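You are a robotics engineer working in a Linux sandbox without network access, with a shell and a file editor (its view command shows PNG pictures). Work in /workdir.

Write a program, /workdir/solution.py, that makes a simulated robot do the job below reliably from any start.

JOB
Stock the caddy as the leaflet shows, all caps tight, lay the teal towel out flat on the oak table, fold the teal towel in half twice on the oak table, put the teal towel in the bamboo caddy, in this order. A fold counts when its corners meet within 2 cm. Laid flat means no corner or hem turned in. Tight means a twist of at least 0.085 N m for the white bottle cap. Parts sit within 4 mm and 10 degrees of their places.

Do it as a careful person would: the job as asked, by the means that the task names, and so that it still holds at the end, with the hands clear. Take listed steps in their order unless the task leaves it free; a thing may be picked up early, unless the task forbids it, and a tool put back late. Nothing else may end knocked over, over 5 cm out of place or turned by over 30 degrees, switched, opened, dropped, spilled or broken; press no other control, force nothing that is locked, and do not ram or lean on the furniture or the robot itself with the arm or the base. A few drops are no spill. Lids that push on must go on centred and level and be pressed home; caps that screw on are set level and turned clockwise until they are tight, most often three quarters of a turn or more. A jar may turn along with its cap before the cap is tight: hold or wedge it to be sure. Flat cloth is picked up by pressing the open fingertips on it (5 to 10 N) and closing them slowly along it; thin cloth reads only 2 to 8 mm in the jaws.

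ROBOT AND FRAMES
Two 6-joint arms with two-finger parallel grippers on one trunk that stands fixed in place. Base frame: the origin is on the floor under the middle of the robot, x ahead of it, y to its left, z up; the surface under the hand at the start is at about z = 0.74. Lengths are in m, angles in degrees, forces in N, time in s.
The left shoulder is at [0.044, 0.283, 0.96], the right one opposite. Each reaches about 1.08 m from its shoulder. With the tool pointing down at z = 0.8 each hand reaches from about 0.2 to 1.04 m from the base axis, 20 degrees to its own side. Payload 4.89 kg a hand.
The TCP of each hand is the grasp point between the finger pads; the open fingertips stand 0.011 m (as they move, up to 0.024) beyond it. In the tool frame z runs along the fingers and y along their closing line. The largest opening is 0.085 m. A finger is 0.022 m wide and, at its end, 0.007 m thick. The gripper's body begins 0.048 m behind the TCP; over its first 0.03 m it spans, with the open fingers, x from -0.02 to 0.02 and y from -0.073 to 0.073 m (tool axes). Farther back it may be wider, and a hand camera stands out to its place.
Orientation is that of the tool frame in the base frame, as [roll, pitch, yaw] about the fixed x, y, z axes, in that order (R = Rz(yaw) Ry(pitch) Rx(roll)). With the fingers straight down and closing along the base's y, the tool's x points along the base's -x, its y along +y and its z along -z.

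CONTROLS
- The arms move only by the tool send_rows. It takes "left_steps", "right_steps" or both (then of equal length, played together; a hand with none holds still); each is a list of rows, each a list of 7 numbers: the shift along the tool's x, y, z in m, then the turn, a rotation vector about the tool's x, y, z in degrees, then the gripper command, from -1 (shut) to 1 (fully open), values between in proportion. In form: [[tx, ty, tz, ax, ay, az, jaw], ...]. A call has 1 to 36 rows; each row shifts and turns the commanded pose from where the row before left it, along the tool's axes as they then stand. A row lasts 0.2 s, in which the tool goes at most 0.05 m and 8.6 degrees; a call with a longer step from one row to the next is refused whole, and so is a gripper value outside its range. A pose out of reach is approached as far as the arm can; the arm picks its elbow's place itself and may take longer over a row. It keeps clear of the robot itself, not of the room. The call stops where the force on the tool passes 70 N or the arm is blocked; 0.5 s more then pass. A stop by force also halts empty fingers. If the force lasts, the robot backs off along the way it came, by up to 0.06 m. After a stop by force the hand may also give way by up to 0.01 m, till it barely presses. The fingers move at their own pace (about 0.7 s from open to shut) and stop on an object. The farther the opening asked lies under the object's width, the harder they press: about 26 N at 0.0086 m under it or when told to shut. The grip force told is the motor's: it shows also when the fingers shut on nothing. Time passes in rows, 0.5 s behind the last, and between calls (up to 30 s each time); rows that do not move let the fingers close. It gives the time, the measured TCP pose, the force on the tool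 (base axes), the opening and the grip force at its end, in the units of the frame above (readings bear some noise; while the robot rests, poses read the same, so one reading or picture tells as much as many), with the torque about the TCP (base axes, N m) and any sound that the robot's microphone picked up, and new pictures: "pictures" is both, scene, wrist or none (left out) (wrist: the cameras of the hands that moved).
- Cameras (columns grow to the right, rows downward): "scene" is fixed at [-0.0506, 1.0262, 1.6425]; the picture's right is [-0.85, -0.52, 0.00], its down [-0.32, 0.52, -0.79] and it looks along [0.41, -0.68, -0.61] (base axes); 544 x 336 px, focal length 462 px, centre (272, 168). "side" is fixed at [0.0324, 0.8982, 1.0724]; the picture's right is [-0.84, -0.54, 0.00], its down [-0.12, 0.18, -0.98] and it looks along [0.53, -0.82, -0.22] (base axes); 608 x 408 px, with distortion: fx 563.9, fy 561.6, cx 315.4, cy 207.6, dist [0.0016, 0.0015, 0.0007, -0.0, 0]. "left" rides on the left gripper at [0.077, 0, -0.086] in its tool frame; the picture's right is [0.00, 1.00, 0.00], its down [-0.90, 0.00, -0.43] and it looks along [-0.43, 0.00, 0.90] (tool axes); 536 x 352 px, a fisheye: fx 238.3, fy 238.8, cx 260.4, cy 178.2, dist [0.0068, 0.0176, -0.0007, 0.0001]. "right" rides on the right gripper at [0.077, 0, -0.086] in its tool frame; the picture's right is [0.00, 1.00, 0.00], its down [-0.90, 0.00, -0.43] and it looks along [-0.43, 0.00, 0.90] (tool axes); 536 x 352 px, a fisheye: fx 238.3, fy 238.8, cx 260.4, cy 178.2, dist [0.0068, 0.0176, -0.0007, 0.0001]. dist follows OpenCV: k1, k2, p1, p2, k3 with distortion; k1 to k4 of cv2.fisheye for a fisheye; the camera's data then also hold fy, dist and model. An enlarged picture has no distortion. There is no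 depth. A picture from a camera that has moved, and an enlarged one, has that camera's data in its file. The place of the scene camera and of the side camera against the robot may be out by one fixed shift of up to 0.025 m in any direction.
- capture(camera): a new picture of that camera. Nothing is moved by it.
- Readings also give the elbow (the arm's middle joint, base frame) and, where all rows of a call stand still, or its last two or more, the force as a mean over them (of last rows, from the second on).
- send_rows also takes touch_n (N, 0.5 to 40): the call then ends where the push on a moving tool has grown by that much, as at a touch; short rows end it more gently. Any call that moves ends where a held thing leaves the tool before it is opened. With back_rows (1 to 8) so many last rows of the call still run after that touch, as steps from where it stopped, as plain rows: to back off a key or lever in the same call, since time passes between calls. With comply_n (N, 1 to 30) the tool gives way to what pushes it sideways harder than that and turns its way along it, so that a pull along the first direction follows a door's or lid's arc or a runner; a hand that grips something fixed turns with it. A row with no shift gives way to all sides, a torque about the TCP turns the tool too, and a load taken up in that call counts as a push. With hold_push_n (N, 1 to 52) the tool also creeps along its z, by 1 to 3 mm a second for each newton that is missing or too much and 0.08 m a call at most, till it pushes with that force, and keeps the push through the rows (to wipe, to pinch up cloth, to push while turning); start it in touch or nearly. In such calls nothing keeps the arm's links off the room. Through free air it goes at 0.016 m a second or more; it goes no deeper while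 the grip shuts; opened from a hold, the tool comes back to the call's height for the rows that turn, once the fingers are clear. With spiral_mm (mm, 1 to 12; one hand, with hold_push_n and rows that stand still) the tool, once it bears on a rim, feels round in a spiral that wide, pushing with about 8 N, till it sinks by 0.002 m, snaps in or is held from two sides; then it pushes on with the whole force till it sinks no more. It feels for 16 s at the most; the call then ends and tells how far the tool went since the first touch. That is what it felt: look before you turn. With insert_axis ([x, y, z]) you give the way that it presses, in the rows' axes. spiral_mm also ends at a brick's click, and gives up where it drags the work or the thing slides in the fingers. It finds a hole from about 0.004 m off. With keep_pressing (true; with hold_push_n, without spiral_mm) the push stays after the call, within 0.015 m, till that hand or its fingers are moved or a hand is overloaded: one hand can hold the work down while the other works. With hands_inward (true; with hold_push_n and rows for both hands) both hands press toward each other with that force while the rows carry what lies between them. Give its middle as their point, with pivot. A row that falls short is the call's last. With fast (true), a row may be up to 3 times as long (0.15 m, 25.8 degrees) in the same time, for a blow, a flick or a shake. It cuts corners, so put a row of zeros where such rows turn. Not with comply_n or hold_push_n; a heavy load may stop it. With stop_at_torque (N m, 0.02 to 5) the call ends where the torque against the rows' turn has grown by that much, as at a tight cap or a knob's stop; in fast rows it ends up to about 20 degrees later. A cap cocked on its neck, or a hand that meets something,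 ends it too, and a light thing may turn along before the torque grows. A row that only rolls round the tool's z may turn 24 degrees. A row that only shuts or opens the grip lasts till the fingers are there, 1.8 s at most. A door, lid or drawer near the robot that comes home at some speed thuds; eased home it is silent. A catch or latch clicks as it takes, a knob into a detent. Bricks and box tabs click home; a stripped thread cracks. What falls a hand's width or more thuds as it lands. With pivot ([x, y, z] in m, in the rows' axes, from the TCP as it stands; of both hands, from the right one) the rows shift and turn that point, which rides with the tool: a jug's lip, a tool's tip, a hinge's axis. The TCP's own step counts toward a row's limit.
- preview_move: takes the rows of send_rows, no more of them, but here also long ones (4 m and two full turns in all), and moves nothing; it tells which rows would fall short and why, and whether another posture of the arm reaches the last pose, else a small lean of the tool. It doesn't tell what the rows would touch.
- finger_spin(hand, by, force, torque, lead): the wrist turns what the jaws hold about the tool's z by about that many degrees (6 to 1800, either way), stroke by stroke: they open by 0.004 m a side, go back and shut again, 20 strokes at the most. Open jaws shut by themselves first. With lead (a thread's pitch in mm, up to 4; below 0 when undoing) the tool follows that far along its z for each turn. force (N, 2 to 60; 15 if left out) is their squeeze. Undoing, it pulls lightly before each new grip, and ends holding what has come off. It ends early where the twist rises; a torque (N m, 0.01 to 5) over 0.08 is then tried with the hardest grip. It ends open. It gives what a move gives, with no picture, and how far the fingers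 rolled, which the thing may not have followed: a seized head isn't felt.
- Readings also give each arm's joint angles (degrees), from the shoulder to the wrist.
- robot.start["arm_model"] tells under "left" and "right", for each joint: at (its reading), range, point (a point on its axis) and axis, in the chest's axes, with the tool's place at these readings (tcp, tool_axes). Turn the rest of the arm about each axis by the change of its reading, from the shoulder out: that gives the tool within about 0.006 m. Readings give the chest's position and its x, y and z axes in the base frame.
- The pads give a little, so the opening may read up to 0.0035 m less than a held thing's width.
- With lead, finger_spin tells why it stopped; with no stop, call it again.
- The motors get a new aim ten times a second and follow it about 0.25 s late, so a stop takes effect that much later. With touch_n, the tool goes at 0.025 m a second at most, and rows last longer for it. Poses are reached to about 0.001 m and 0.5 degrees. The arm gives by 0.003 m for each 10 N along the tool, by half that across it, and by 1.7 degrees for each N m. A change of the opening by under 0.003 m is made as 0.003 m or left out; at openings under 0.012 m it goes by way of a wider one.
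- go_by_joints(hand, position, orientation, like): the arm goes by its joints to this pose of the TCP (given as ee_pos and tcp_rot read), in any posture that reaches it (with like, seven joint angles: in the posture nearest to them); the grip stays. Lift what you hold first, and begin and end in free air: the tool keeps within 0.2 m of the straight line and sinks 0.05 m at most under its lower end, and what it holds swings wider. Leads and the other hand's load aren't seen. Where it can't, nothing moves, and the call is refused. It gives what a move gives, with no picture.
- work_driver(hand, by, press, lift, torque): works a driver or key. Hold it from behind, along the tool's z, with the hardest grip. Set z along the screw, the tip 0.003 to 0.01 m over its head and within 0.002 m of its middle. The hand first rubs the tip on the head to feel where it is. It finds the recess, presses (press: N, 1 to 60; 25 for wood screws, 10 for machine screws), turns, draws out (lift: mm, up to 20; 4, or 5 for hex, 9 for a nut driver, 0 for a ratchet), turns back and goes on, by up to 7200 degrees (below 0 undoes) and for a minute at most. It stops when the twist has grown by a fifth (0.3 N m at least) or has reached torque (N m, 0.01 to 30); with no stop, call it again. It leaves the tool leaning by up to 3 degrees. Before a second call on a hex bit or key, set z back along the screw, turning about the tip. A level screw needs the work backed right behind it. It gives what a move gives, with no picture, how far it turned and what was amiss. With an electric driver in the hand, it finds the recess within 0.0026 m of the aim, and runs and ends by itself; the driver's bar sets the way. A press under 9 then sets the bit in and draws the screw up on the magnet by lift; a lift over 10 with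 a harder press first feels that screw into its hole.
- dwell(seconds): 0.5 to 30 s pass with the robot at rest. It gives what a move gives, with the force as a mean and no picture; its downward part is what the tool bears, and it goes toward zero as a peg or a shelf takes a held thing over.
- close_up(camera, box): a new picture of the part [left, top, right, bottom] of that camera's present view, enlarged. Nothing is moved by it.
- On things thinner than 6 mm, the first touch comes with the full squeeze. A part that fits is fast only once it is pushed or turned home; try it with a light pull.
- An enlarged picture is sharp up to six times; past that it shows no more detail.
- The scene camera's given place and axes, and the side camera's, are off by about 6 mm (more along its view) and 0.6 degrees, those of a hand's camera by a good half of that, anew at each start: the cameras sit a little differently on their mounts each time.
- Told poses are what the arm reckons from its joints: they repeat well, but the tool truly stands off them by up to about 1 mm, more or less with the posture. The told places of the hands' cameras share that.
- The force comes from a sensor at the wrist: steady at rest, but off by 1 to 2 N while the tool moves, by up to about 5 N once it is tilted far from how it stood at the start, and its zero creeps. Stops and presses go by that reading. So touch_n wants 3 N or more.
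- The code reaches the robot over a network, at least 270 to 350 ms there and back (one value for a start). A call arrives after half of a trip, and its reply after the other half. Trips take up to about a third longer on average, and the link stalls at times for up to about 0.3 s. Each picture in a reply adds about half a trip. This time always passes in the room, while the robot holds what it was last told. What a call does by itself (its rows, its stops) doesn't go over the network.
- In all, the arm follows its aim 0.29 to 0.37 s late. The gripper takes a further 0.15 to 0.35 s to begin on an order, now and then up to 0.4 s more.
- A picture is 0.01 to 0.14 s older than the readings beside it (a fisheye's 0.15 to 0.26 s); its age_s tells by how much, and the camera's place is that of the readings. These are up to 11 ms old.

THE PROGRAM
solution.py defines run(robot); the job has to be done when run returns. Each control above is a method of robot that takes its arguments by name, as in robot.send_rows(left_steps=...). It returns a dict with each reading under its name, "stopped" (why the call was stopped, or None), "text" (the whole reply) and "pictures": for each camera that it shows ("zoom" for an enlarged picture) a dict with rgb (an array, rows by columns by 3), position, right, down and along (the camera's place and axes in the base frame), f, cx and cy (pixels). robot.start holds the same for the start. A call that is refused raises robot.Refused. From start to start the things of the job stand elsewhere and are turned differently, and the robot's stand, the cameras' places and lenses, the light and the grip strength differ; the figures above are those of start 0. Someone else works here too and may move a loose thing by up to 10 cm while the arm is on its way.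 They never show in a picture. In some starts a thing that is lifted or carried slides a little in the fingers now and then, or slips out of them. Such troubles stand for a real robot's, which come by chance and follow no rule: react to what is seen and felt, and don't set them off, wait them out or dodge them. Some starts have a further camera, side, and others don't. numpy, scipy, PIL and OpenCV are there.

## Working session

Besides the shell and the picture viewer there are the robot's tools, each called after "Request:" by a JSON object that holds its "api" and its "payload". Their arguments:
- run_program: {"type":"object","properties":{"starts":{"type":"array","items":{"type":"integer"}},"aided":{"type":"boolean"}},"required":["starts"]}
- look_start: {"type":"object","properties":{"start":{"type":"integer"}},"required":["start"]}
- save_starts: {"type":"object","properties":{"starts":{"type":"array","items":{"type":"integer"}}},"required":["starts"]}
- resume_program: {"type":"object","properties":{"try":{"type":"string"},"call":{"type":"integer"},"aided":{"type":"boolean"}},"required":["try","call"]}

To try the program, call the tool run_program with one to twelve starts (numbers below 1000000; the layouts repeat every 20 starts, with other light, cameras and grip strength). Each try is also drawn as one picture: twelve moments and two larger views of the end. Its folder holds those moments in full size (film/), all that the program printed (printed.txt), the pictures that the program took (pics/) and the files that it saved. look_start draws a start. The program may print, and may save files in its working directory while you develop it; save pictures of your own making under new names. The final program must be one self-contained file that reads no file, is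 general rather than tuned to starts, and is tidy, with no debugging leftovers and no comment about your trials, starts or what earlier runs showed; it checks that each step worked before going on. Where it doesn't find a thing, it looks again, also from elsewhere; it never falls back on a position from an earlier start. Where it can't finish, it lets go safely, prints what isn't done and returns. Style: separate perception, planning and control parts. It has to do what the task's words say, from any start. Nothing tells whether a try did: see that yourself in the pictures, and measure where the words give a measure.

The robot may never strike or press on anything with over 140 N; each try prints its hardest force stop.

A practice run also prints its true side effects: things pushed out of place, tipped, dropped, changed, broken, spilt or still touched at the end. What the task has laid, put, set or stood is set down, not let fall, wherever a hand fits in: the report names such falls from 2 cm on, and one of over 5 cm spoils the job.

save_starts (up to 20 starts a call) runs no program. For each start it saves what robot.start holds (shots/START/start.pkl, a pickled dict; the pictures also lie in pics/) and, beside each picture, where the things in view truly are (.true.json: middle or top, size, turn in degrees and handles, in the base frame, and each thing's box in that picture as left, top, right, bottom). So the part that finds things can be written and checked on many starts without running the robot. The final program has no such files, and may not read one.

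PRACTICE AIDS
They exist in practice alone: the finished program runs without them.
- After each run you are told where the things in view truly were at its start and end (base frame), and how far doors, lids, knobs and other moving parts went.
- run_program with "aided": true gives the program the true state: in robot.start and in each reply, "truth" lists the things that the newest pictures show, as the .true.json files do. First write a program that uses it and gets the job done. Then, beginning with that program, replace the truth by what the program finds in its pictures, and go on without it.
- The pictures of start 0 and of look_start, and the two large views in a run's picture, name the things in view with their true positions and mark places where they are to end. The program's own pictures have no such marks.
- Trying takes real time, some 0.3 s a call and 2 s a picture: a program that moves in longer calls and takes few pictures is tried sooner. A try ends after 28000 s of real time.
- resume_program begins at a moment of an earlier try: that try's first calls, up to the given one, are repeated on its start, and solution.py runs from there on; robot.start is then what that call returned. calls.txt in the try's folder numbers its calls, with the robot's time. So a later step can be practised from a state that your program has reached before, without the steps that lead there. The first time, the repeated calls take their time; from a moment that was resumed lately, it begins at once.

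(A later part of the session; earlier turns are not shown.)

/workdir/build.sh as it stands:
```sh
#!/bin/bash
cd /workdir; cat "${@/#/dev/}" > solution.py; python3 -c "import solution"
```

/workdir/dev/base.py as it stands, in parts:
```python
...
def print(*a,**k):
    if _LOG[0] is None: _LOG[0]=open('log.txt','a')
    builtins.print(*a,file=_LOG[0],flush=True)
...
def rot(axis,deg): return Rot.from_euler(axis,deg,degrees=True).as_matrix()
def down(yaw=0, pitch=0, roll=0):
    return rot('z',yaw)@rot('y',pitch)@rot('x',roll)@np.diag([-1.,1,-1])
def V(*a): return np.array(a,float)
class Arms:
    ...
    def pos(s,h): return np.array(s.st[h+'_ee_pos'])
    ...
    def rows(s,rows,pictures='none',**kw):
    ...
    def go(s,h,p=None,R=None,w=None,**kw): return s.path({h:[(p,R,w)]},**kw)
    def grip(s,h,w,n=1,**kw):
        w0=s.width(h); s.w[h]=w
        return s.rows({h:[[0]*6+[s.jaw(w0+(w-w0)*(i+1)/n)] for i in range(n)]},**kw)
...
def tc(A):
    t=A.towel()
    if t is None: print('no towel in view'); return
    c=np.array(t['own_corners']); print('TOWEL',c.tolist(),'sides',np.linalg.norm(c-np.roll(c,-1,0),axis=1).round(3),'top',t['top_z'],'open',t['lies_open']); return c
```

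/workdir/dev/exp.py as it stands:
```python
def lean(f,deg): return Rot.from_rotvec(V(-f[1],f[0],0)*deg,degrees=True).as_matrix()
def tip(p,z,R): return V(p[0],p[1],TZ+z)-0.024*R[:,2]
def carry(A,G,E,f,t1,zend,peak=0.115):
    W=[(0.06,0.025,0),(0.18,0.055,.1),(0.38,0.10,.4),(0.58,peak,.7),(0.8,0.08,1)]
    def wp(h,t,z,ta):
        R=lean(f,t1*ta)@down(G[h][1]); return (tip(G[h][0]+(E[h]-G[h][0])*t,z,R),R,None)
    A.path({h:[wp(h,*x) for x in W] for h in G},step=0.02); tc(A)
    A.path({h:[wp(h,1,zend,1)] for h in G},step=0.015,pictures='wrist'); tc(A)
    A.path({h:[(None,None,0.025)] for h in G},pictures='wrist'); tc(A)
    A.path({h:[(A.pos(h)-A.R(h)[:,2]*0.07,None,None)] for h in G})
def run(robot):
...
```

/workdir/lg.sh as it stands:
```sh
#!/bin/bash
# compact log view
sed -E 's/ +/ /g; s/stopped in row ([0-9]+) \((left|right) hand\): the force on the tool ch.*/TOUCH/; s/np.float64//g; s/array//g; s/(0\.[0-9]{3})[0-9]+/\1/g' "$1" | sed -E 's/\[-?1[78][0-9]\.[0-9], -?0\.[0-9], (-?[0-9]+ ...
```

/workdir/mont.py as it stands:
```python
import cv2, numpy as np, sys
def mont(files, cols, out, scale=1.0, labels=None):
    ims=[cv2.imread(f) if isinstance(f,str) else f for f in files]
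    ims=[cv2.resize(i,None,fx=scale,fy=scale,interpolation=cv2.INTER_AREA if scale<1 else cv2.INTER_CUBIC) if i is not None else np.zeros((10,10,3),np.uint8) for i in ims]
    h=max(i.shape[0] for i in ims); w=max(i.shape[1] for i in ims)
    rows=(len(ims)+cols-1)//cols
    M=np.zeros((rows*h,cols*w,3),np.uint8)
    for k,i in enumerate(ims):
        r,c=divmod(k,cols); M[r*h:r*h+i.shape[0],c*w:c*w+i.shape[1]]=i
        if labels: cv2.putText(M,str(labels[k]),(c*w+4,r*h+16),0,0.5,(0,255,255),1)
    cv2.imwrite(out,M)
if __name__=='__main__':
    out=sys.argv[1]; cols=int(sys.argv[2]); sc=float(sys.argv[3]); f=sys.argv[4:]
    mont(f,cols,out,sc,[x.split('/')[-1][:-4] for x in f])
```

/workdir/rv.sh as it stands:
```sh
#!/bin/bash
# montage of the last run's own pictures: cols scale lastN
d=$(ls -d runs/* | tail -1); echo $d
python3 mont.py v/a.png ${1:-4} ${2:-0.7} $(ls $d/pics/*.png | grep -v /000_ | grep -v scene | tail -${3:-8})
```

```bash
cd /workdir && ./lg.sh runs/020_start14/log.txt 1 70 200 | grep -v "left.*right"; ./rv.sh 4 0.7 4
```

```text
TOWEL [[0.389, -0.219, 0.743], [0.395, -0.206, 0.762], [0.389, -0.207, 0.754], [0.395, -0.21, 0.748]] sides [0.024 0.01 0.009 0.012] top 0.776 open 0.27
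 [181/4] left [0.449 0.450 1.049 ] y179 F[0.2, 0.3, 0.1] w0.084 g0.0 
 [183/6] right [ 0.442 -0.256 0.800] y-179 F[0.5, -0.2, -0.2] w0.070 g0.1 
 [185/12] right [ 0.441 -0.257 0.771] y-179 F[-0.6, -0.2, 3.0] w0.070 g0.5 TOUCH
 [187/18] right [ 0.441 -0.257 0.768] y-180 F[-1.3, -0.4, 9.3] w0.070 g2.8 
 [190/42] right [ 0.443 -0.256 0.777 ] y-180 F[-2.5, 1.5, 22.4] w0.017 g40.0 
TOWEL [[0.396, -0.243, 0.743], [0.404, -0.223, 0.753], [0.396, -0.225, 0.747], [0.4, -0.231, 0.743]] sides [0.024 0.01 0.008 0.013] top 0.785 open 0.19
 [193/58] right [ 0.440 -0.257 0.892] y180 F[-0.6, -0.6, -0.7] w0.016 g34.0 
 [195/78] right [ 0.423 -0.046 0.903] y-164 F[-0.4, -0.5, -0.6] w0.016 g33.3 
TOWEL [[0.379, -0.049, 0.857], [0.375, -0.03, 0.872], [0.37, -0.035, 0.864], [0.376, -0.043, 0.859]] sides [0.025 0.011 0.011 0.007] top 0.911 open 0.14
 [199/98] right [0.398 0.038 0.813] y-163 F[0.0, -0.2, -0.6] w0.016 g33.8 
TOWEL [[0.355, 0.032, 0.765], [0.35, 0.054, 0.781], [0.345, 0.049, 0.773], [0.351, 0.041, 0.769]] sides [0.028 0.011 0.011 0.011] top 0.821 open 0.17
 [201/109] right [0.403 0.025 0.800] y-163 F[-0.3, 0.7, 4.5] w0.016 g33.2 
 [203/128] right [0.403 0.025 0.801 ] y-163 F[-0.9, 0.0, -0.4] w0.059 g0.1 
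TOWEL [[0.355, 0.045, 0.753], [0.345, 0.056, 0.768], [0.343, 0.054, 0.761], [0.351, 0.05, 0.756]] sides [0.021 0.008 0.01 0.007] top 0.806 open 0.2
 [205/138] right [0.409 0.000 0.897] y-164 F[-0.1, 0.4, 0.0] w0.085 g0.0 
TOWEL [[0.355, 0.046, 0.753], [0.345, 0.058, 0.767], [0.343, 0.055, 0.76], [0.351, 0.051, 0.756]] sides [0.021 0.008 0.01 0.007] top 0.806 open 0.2
runs/020_start14
```

View /workdir/v/a.png

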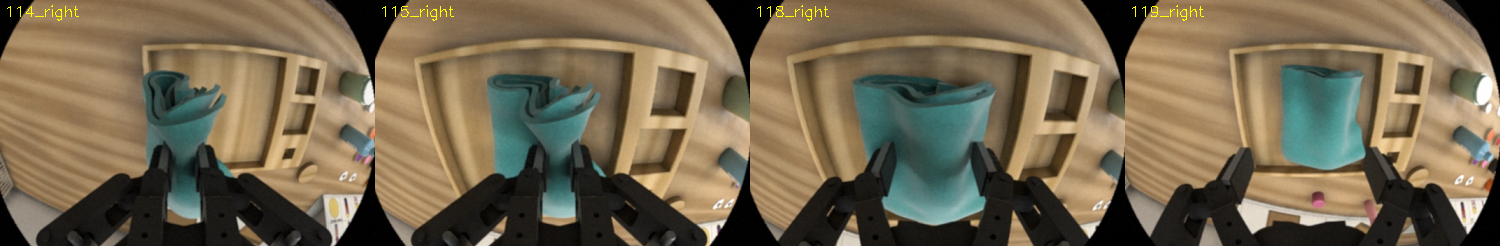

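```bash
cd /workdir
python3 - <<'E'
s=open('dev/exp.py').read()
s=s[:s.index('def run')]+'''def run(robot):
    A=Arms(robot); h='right'; u=rot('z',16)[:2,1]
    A.go(h,V(*(A.pos(h)[:2]-0.012*u),0.77),touch_n=6,pictures='wrist'); tc(A)
    A.grip(h,0.08,n=8,hold_push_n=7,pictures='wrist'); tc(A)
    A.go(h,A.pos(h)+V(0,0,0.1),pictures='wrist'); tc(A)
    A.go(h,V(0.431,0.007,0.9),down(16),0.085,pictures='both'); tc(A)
'''
open('dev/exp.py','w').write(s)
E
./build.sh base.py tw.py exp.py
```

```text
(no output)
```

Request:
{"api": "resume_program", "payload": {"try": "020_start14", "call": 84, "aided": true}}

```text
start 14: the program ran to its end; ended at 214 s after 4 calls; force stops 0; side effects: none; picture: runs/021_start14/film.png
truly, at the start (base frame, m): micellar water bottle middle [0.379, 0.349, 0.791], turned 95.0 degrees; cotton pad jar middle [0.282, 0.269, 0.773], turned 152.0 degrees; face brush middle [0.611, 0.207, 0.787], turned -147.0 degrees; white bottle cap middle [0.292, 0.395, 0.749], turned 94.0 degrees; bamboo jar lid middle [0.508, 0.289, 0.747], turned 109.0 degrees; brush cover middle [0.609, 0.079, 0.753], turned -39.0 degrees; teal towel middle [0.465, -0.381, 0.759], its own corners [[0.486, -0.31, 0.743], [0.504, -0.431, 0.743], [0.421, -0.526, 0.744], [0.418, -0.265, 0.743]], 38% lying open; oak table top [0.538, -0.02, 0.74], turned -90.0 degrees; bamboo caddy top [0.431, 0.007, 0.75], turned 16.0 degrees; leaflet middle [0.767, 0.12, 0.873], turned -90.0 degrees; bamboo caddy middle [0.42, 0.046, 0.756], turned 16.0 degrees; dust cover middle [0.503, 0.495, 0.745], turned -90.0 degrees
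truly, at the end (base frame, m): micellar water bottle middle [0.379, 0.349, 0.791], turned 95.0 degrees; cotton pad jar middle [0.282, 0.269, 0.773], turned 152.0 degrees; face brush middle [0.611, 0.207, 0.787], turned -147.0 degrees; white bottle cap middle [0.292, 0.395, 0.749], turned 94.0 degrees; bamboo jar lid middle [0.508, 0.289, 0.747], turned 109.0 degrees; brush cover middle [0.609, 0.079, 0.753], turned -39.0 degrees; teal towel middle [0.425, 0.019, 0.766], its own corners [[0.354, 0.038, 0.753], [0.34, 0.056, 0.766], [0.337, 0.052, 0.757], [0.345, 0.05, 0.753]], 24% lying open; oak table top [0.538, -0.02, 0.74], turned -90.0 degrees; bamboo caddy top [0.431, 0.007, 0.75], turned 16.0 degrees; bamboo caddy middle [0.42, 0.046, 0.756], turned 16.0 degrees; purple colour pan middle [0.423, 0.495, 0.745], turned -90.0 degrees; dust cover middle [0.503, 0.495, 0.745], turned -90.0 degrees; orange colour pan middle [0.343, 0.495, 0.745], turned -90.0 degrees; pink colour pan middle [0.423, 0.57, 0.745], turned -90.0 degrees; dust cover middle [0.503, 0.57, 0.745], turned -90.0 degrees; red colour pan middle [0.343, 0.57, 0.745], turned -90.0 degrees
```

```bash
cd /workdir && ./lg.sh runs/021_start14/log.txt 1 70 200 | grep -v "left.*right"; ./rv.sh 4 0.7 4
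```

```text
 [202/20] right [0.401 0.032 0.793] y-163 F[-1.5, -0.4, 3.1] w0.016 g32.7 TOUCH
TOWEL [[0.354, 0.035, 0.753], [0.354, 0.051, 0.764], [0.348, 0.046, 0.758], [0.354, 0.042, 0.754]] sides [0.019 0.01 0.008 0.007] top 0.801 open 0.19
 [209/67] right [0.400 0.032 0.783 ] y-163 F[-0.2, -0.3, 0.2] w0.080 g0.0 
TOWEL [[0.354, 0.038, 0.753], [0.34, 0.055, 0.766], [0.337, 0.052, 0.758], [0.345, 0.05, 0.753]] sides [0.026 0.009 0.01 0.015] top 0.791 open 0.24
 [211/76] right [0.401 0.032 0.883] y-163 F[-0.3, 0.3, -0.4] w0.080 g0.0 
TOWEL [[0.354, 0.038, 0.753], [0.34, 0.056, 0.766], [0.337, 0.052, 0.757], [0.345, 0.05, 0.753]] sides [0.026 0.01 0.009 0.015] top 0.792 open 0.24
 [213/79] right [0.430 0.007 0.898] y-164 F[-0.5, 0.3, 0.2] w0.085 g0.0 
TOWEL [[0.354, 0.038, 0.753], [0.34, 0.056, 0.766], [0.337, 0.052, 0.757], [0.345, 0.05, 0.753]] sides [0.026 0.01 0.009 0.015] top 0.792 open 0.24
runs/021_start14
```

View /workdir/v/a.png

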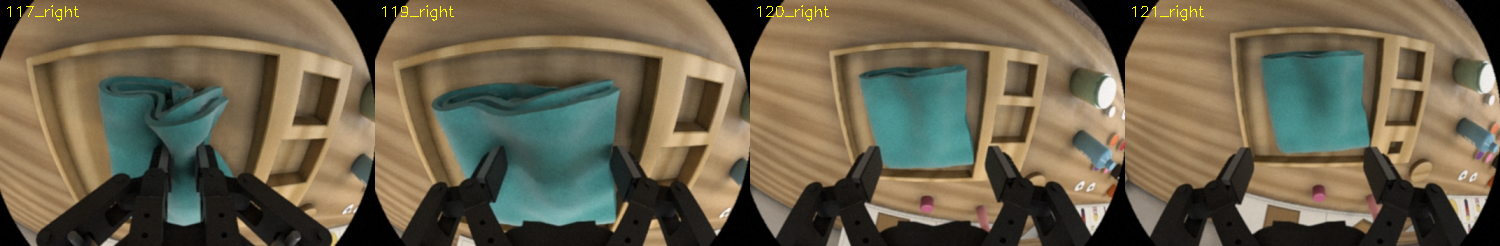

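```bash
cd /workdir && python3 - <<'E'
s=open('dev/exp.py').read()
s=s[:s.index('def run')]+'''def run(robot):
    A=Arms(robot); h='right'; u=rot('z',16)[:2,1]
    A.go(h,A.pos(h)+V(*(-0.003*u),0.004),None,0.075,pictures='wrist'); A.grip(h,0.075,pictures='wrist'); tc(A)
    A.go(h,A.pos(h)+V(0,0,0.1),pictures='wrist'); tc(A)
'''
open('dev/exp.py','w').write(s)
E
./build.sh base.py tw.py exp.py
```

```text
(no output)
```

Request:
{"api": "resume_program", "payload": {"try": "020_start14", "call": 84, "aided": true}}

```text
start 14: the program ran to its end; ended at 204 s after 3 calls; force stops 0; side effects: none; picture: runs/022_start14/film.png
truly, at the start (base frame, m): micellar water bottle middle [0.379, 0.349, 0.791], turned 95.0 degrees; cotton pad jar middle [0.282, 0.269, 0.773], turned 152.0 degrees; face brush middle [0.611, 0.207, 0.787], turned -147.0 degrees; white bottle cap middle [0.292, 0.395, 0.749], turned 94.0 degrees; bamboo jar lid middle [0.508, 0.289, 0.747], turned 109.0 degrees; brush cover middle [0.609, 0.079, 0.753], turned -39.0 degrees; teal towel middle [0.465, -0.381, 0.759], its own corners [[0.486, -0.31, 0.743], [0.504, -0.431, 0.743], [0.421, -0.526, 0.744], [0.418, -0.265, 0.743]], 38% lying open; oak table top [0.538, -0.02, 0.74], turned -90.0 degrees; bamboo caddy top [0.431, 0.007, 0.75], turned 16.0 degrees; leaflet middle [0.767, 0.12, 0.873], turned -90.0 degrees; bamboo caddy middle [0.42, 0.046, 0.756], turned 16.0 degrees; dust cover middle [0.503, 0.495, 0.745], turned -90.0 degrees
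truly, at the end (base frame, m): micellar water bottle middle [0.379, 0.349, 0.791], turned 95.0 degrees; cotton pad jar middle [0.282, 0.269, 0.773], turned 152.0 degrees; face brush middle [0.611, 0.207, 0.787], turned -147.0 degrees; white bottle cap middle [0.292, 0.395, 0.749], turned 94.0 degrees; bamboo jar lid middle [0.508, 0.289, 0.747], turned 109.0 degrees; brush cover middle [0.609, 0.079, 0.753], turned -39.0 degrees; teal towel middle [0.419, 0.04, 0.77], its own corners [[0.347, 0.059, 0.753], [0.34, 0.08, 0.763], [0.337, 0.079, 0.756], [0.343, 0.075, 0.753]], 22% lying open; oak table top [0.538, -0.02, 0.74], turned -90.0 degrees; bamboo caddy top [0.431, 0.007, 0.75], turned 16.0 degrees; bamboo caddy middle [0.42, 0.046, 0.756], turned 16.0 degrees; purple colour pan middle [0.423, 0.495, 0.745], turned -90.0 degrees; dust cover middle [0.503, 0.495, 0.745], turned -90.0 degrees; orange colour pan middle [0.343, 0.495, 0.745], turned -90.0 degrees; pink colour pan middle [0.423, 0.57, 0.745], turned -90.0 degrees; dust cover middle [0.503, 0.57, 0.745], turned -90.0 degrees; red colour pan middle [0.343, 0.57, 0.745], turned -90.0 degrees
```

```bash
cd /workdir && ./lg.sh runs/022_start14/log.txt 1 70 200 | grep -v "left.*right"; ./rv.sh 3 0.7 3
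```

```text
 [201/11] right [0.399 0.036 0.817] y-163 F[-0.1, 0.4, -0.6] w0.075 g0.1 
 [202/15] right [0.399 0.036 0.817] y-163 F[-0.1, 0.2, -0.2] w0.075 g0.0 
TOWEL [[0.347, 0.059, 0.753], [0.34, 0.08, 0.763], [0.337, 0.079, 0.756], [0.343, 0.075, 0.753]] sides [0.024 0.008 0.008 0.016] top 0.801 open 0.22
 [204/18] right [0.399 0.036 0.917] y-163 F[0.2, -0.1, -0.2] w0.075 g0.2 
TOWEL [[0.347, 0.059, 0.753], [0.34, 0.08, 0.763], [0.337, 0.079, 0.756], [0.343, 0.075, 0.753]] sides [0.024 0.008 0.008 0.016] top 0.801 open 0.22
runs/022_start14
```

View /workdir/v/a.png

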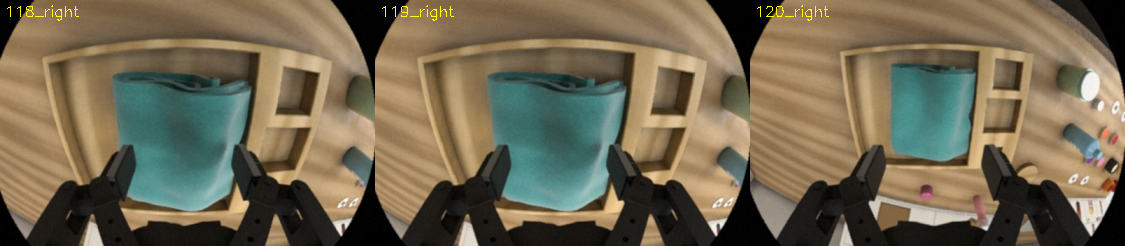

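```bash
cd /workdir && cp dev/exp.py dev/exp022.py
cat > dev/exp.py <<'E'
def run(robot):
    A=Arms(robot)
    def pv(h,W):
        cur=(A.pos(h),A.R(h)); rows=[]
        for p,R in W:
            rv=Rot.from_matrix(cur[1].T@R).as_rotvec(degrees=True)
            rows.append([*map(float,cur[1].T@(p-cur[0])),*map(float,rv),1]); cur=(p,R)
        return robot.preview_move(**{h+'_steps':rows})
    A.go('right',V(0.45,-0.45,1.1))
    first=True
    for y in (0.27,0.40,0.50):
      for z in (0.765,0.93):
        for yaw in (0,90,-90,170):
            r=pv('left',[(V(0.40,y,0.95),down(yaw/2)),(V(0.40,y,z),down(yaw))]+[(V(0.38-0.01*k,y,z),down(yaw)) for k in range(17)])
            if first: print({k:v for k,v in r.items() if k!='pictures'}); first=False
            print(y,z,yaw,r['text'][:330].replace('\n',' | '))
E
./build.sh base.py exp.py
```

```text
(no output)
```

Request:
{"api": "run_program", "payload": {"starts": [14], "aided": true}}

```text
start 14: the program ran to its end; ended at 11 s after 25 calls; force stops 0; side effects: none; picture: runs/023_start14/film.png
truly, at the start (base frame, m): micellar water bottle middle [0.379, 0.349, 0.791], turned 95.0 degrees; cotton pad jar middle [0.282, 0.269, 0.773], turned 152.0 degrees; face brush middle [0.611, 0.207, 0.787], turned -147.0 degrees; white bottle cap middle [0.292, 0.395, 0.749], turned 94.0 degrees; bamboo jar lid middle [0.508, 0.289, 0.747], turned 109.0 degrees; brush cover middle [0.609, 0.079, 0.753], turned -39.0 degrees; teal towel middle [0.465, -0.381, 0.759], its own corners [[0.486, -0.31, 0.743], [0.504, -0.431, 0.743], [0.421, -0.526, 0.744], [0.418, -0.265, 0.743]], 38% lying open; oak table top [0.538, -0.02, 0.74], turned -90.0 degrees; bamboo caddy top [0.431, 0.007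, 0.75], turned 16.0 degrees; leaflet middle [0.767, 0.12, 0.873], turned -90.0 degrees; bamboo caddy middle [0.42, 0.046, 0.756], turned 16.0 degrees; dust cover middle [0.503, 0.495, 0.745], turned -90.0 degrees
truly, at the end (base frame, m): micellar water bottle middle [0.379, 0.349, 0.791], turned 95.0 degrees; cotton pad jar middle [0.282, 0.269, 0.773], turned 152.0 degrees; face brush middle [0.611, 0.207, 0.787], turned -147.0 degrees; white bottle cap middle [0.292, 0.395, 0.749], turned 94.0 degrees; bamboo jar lid middle [0.508, 0.289, 0.747], turned 109.0 degrees; brush cover middle [0.609, 0.079, 0.753], turned -39.0 degrees; teal towel middle [0.465, -0.381, 0.759], its own corners [[0.486, -0.31, 0.743], [0.504, -0.431, 0.743], [0.421, -0.526, 0.744], [0.418, -0.265, 0.743]], 38% lying open; oak table top [0.538, -0.02, 0.74], turned -90.0 degrees; bamboo caddy top [0.431, 0.007, 0.75], turned 16.0 degrees; leaflet middle [0.767, 0.12, 0.873], turned -90.0 degrees; bamboo caddy middle [0.42, 0.046, 0.756], turned 16.0 degrees; hair claw middle [0.418, -0.68, 0.792], turned -20.0 degrees; cream pot middle [0.308, -0.69, 0.785], turned -90.0 degrees; yellow dish middle [0.573, -0.67, 0.751], turned -90.0 degrees; dust cover middle [0.503, 0.495, 0.745], turned -90.0 degrees; folded blue shorts middle [0.369, -0.745, 0.764], turned -89.0 degrees
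```

```bash
cd /workdir && head -2 runs/023_start14/log.txt | cut -c1-1800; tail -n +3 runs/023_start14/log.txt | cut -c1-260
```

```text
  [2/2] right [ 0.449  -0.4502  1.0993] [179.9, 0.3, -179.9] F[0.1, -0.3, -0.9] w0.0851 g0.0 
{'stopped': None, 'text': "left hand would fall short: row 13, 14, 15, 16, 17, 18, 19 (row 13: the arm would meet the robot's body; short by 0.01 m and 0.0 degrees; another posture of the arm reaches the last pose)", 'left hand would fall short': "row 13, 14, 15, 16, 17, 18, 19 (row 13: the arm would meet the robot's body; short by 0.01 m and 0.0 degrees; another posture of the arm reaches the last pose)", 'truth': [{'name': 'micellar water bottle', 'centre': [0.379, 0.349, 0.791], 'size': [0.042, 0.042, 0.102], 'yaw': 95.0, 'tilt': 0, 'foot_top_z': [0.74, 0.842]}, {'name': 'cotton pad jar', 'centre': [0.282, 0.269, 0.773], 'size': [0.056, 0.056, 0.066], 'yaw': 152.0, 'tilt': 0, 'foot_top_z': [0.74, 0.806]}, {'name': 'face brush', 'centre': [0.611, 0.207, 0.787], 'size': [0.026, 0.026, 0.094], 'yaw': -147.0, 'tilt': 0, 'foot_top_z': [0.74, 0.834]}, {'name': 'white bottle cap', 'centre': [0.292, 0.395, 0.749], 'size': [0.025, 0.025, 0.018], 'yaw': 94.0, 'tilt': 0, 'foot_top_z': [0.74, 0.758]}, {'name': 'bamboo jar lid', 'centre': [0.508, 0.289, 0.747], 'size': [0.058, 0.058, 0.014], 'yaw': 109.0, 'tilt': 0, 'foot_top_z': [0.74, 0.754]}, {'name': 'brush cover', 'centre': [0.609, 0.079, 0.753], 'size': [0.028, 0.027, 0.027], 'yaw': -39.0, 'tilt': 0, 'foot_top_z': [0.74, 0.767]}, {'name': 'teal towel', 'centre': [0.465, -0.381, 0.759], 'corners': [[0.36, -0.364, 0.743], [0.421, -0.526, 0.744], [0.549, -0.393, 0.756], [0.418, -0.265, 0.743]], 'top_z': 0.802, 'own_corners': [[0.486, -0.31, 0.743], [0.504, -0.431, 0.743], [0.421, -0.526, 0.744], [0.418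, -0.265, 0.743]], 'lies_open': 0.38}, {'name': 'oak table', 'top': [0.538, -0.02, 0.74], 'size': [1.81, 0.68], 'yaw': -90.0}, {'name': 'bamboo caddy', 'top': [0.431, 0.007, 0.75], 'size': [0.194, 0.194], 'yaw': 16.0}, {'name': '
0.27 0.765 0 left hand would fall short: row 13, 14, 15, 16, 17, 18, 19 (row 13: the arm would meet the robot's body; short by 0.01 m and 0.0 degrees; another posture of the arm reaches the last pose)
0.27 0.765 90 left hand would fall short: row 13, 14, 15, 16, 17, 18, 19 (row 13: the arm would meet the robot's body; short by 0.01 m and 0.0 degrees; no clear posture reaches the last pose from here; it does with the tool turned by [-11.0, 11.0, 0.0] degrees
0.27 0.765 -90 left hand would fall short: row 13, 14, 15, 16, 17, 18, 19 (row 13: the arm would meet the robot's body; short by 0.01 m and 0.0 degrees; no clear posture reaches the last pose from here; it does with the tool turned by [11.0, 11.0, 0.0] degrees
0.27 0.765 170 left hand would fall short: row 13, 14, 15, 16, 17, 18, 19 (row 13: the arm would meet the robot's body; short by 0.009 m and 0.0 degrees; another posture of the arm reaches the last pose)
0.27 0.93 0 every row is in reach
0.27 0.93 90 every row is in reach
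0.27 0.93 -90 every row is in reach
0.27 0.93 170 every row is in reach
0.4 0.765 0 left hand would fall short: row 8, 9, 10, 11, 12, 13, 14, 15, 16, 17, 18, 19 (row 8: the arm would meet the robot's body; short by 0.004 m and 0.0 degrees; no clear posture reaches the last pose from here; it does with the tool turned by [0.0, 15.0
0.4 0.765 90 left hand would fall short: row 8, 9, 10, 11, 12, 13, 14, 15, 16, 17, 18, 19 (row 8: the arm would meet the robot's body; short by 0.004 m and 0.0 degrees; no clear posture reaches the last pose from here; it does with the tool turned by [0.0, 30.
0.4 0.765 -90 left hand would fall short: row 8, 9, 10, 11, 12, 13, 14, 15, 16, 17, 18, 19 (row 8: the arm would meet the robot's body; short by 0.004 m and 0.0 degrees; no clear posture reaches the last pose from here; it does with the tool turned by [0.0, 30
0.4 0.765 170 left hand would fall short: row 8, 9, 10, 11, 12, 13, 14, 15, 16, 17, 18, 19 (row 8: the arm would meet the robot's body; short by 0.004 m and 0.0 degrees; no clear posture reaches the last pose from here; it does with the tool turned by [-9.0, 1
0.4 0.93 0 left hand would fall short: row 17, 18, 19 (row 17: the arm would meet the robot's body; short by 0.008 m and 0.0 degrees; no clear posture reaches the last pose from here; it does with the tool turned by [0.0, 15.0, 0.0] degrees about the base axes
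0.4 0.93 90 left hand would fall short: row 16, 17, 18, 19 (row 16: the arm would meet the robot's body; short by 0.009 m and 0.0 degrees; no clear posture reaches the last pose from here; it does with the tool turned by [0.0, 15.0, 0.0] degrees about the base
0.4 0.93 -90 left hand would fall short: row 16, 17, 18, 19 (row 16: the arm would meet the robot's body; short by 0.009 m and 0.0 degrees; no clear posture reaches the last pose from here; it does with the tool turned by [0.0, 15.0, 0.0] degrees about the bas
0.4 0.93 170 left hand would fall short: row 16, 17, 18, 19 (row 16: the arm would meet the robot's body; short by 0.004 m and 0.0 degrees; no clear posture reaches the last pose from here; it does with the tool turned by [12.0, 9.0, 0.0] degrees about the bas
0.5 0.765 0 left hand would fall short: row 10, 11, 12, 13, 14, 15, 16, 17, 18, 19 (row 10: the arm would meet the robot's body; short by 0.012 m and 0.0 degrees; no clear posture reaches the last pose from here; it does with the tool turned by [-15.0, 0.0, 0.
0.5 0.765 90 left hand would fall short: row 10, 11, 12, 13, 14, 15, 16, 17, 18, 19 (row 10: the arm would meet the robot's body; short by 0.012 m and 0.0 degrees; no clear posture reaches the last pose from here; it does with the tool turned by [-21.0, 21.0, 
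0.5 0.765 -90 left hand would fall short: row 10, 11, 12, 13, 14, 15, 16, 17, 18, 19 (row 10: the arm would meet the robot's body; short by 0.012 m and 0.0 degrees; no clear posture reaches the last pose from here; it does with the tool turned by [0.0, 15.0, 0
0.5 0.765 170 left hand would fall short: row 10, 11, 12, 13, 14, 15, 16, 17, 18, 19 (row 10: the arm would meet the robot's body; short by 0.012 m and 0.0 degrees; no clear posture reaches the last pose from here; it does with the tool turned by [-15.0, 3.0, 
0.5 0.93 0 left hand would fall short: row 17, 18, 19 (row 17: the arm would meet the robot's body; short by 0.012 m and 0.0 degrees; no clear posture reaches the last pose from here; it does with the tool turned by [0.0, 15.0, 0.0] degrees about the base axes
0.5 0.93 90 left hand would fall short: row 17, 18, 19 (row 17: the arm would meet the robot's body; short by 0.005 m and 0.0 degrees; no clear posture reaches the last pose from here; it does with the tool turned by [-15.0, 0.0, 0.0] degrees about the base ax
0.5 0.93 -90 left hand would fall short: row 17, 18, 19 (row 17: the arm would meet the robot's body; short by 0.005 m and 0.0 degrees; no clear posture reaches the last pose from here; it does with the tool turned by [0.0, 15.0, 0.0] degrees about the base ax
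0.5 0.93 170 left hand would fall short: row 16, 17, 18, 19 (row 16: the arm would meet the robot's body; short by 0.005 m and 0.0 degrees; no clear posture reaches the last pose from here; it does with the tool turned by [3.0, 15.0, 0.0] degrees about the bas
```

```bash
cd /workdir; ls; ls dev runs
```

```text
build.sh
dev
lg.sh
lib.py
mont.py
om.py
pics
runs
rv.sh
shots
solution.py
start0
t1.py
tr.py
tr2.py
v
dev:
base.py
exp.py
exp015.py
exp022.py
tw.py

runs:
002_start0
003_start0
004_start0
004_start14
004_start4
005_start14
006_start0
006_start1
006_start10
006_start14
006_start2
006_start4
007_start14
008_start14
009_start14
010_start0
011_start0
012_start0
013_start14
014_start14
015_start14
016_start14
017_start14
018_start14
019_start14
020_start14
021_start14
022_start14
023_start14
```

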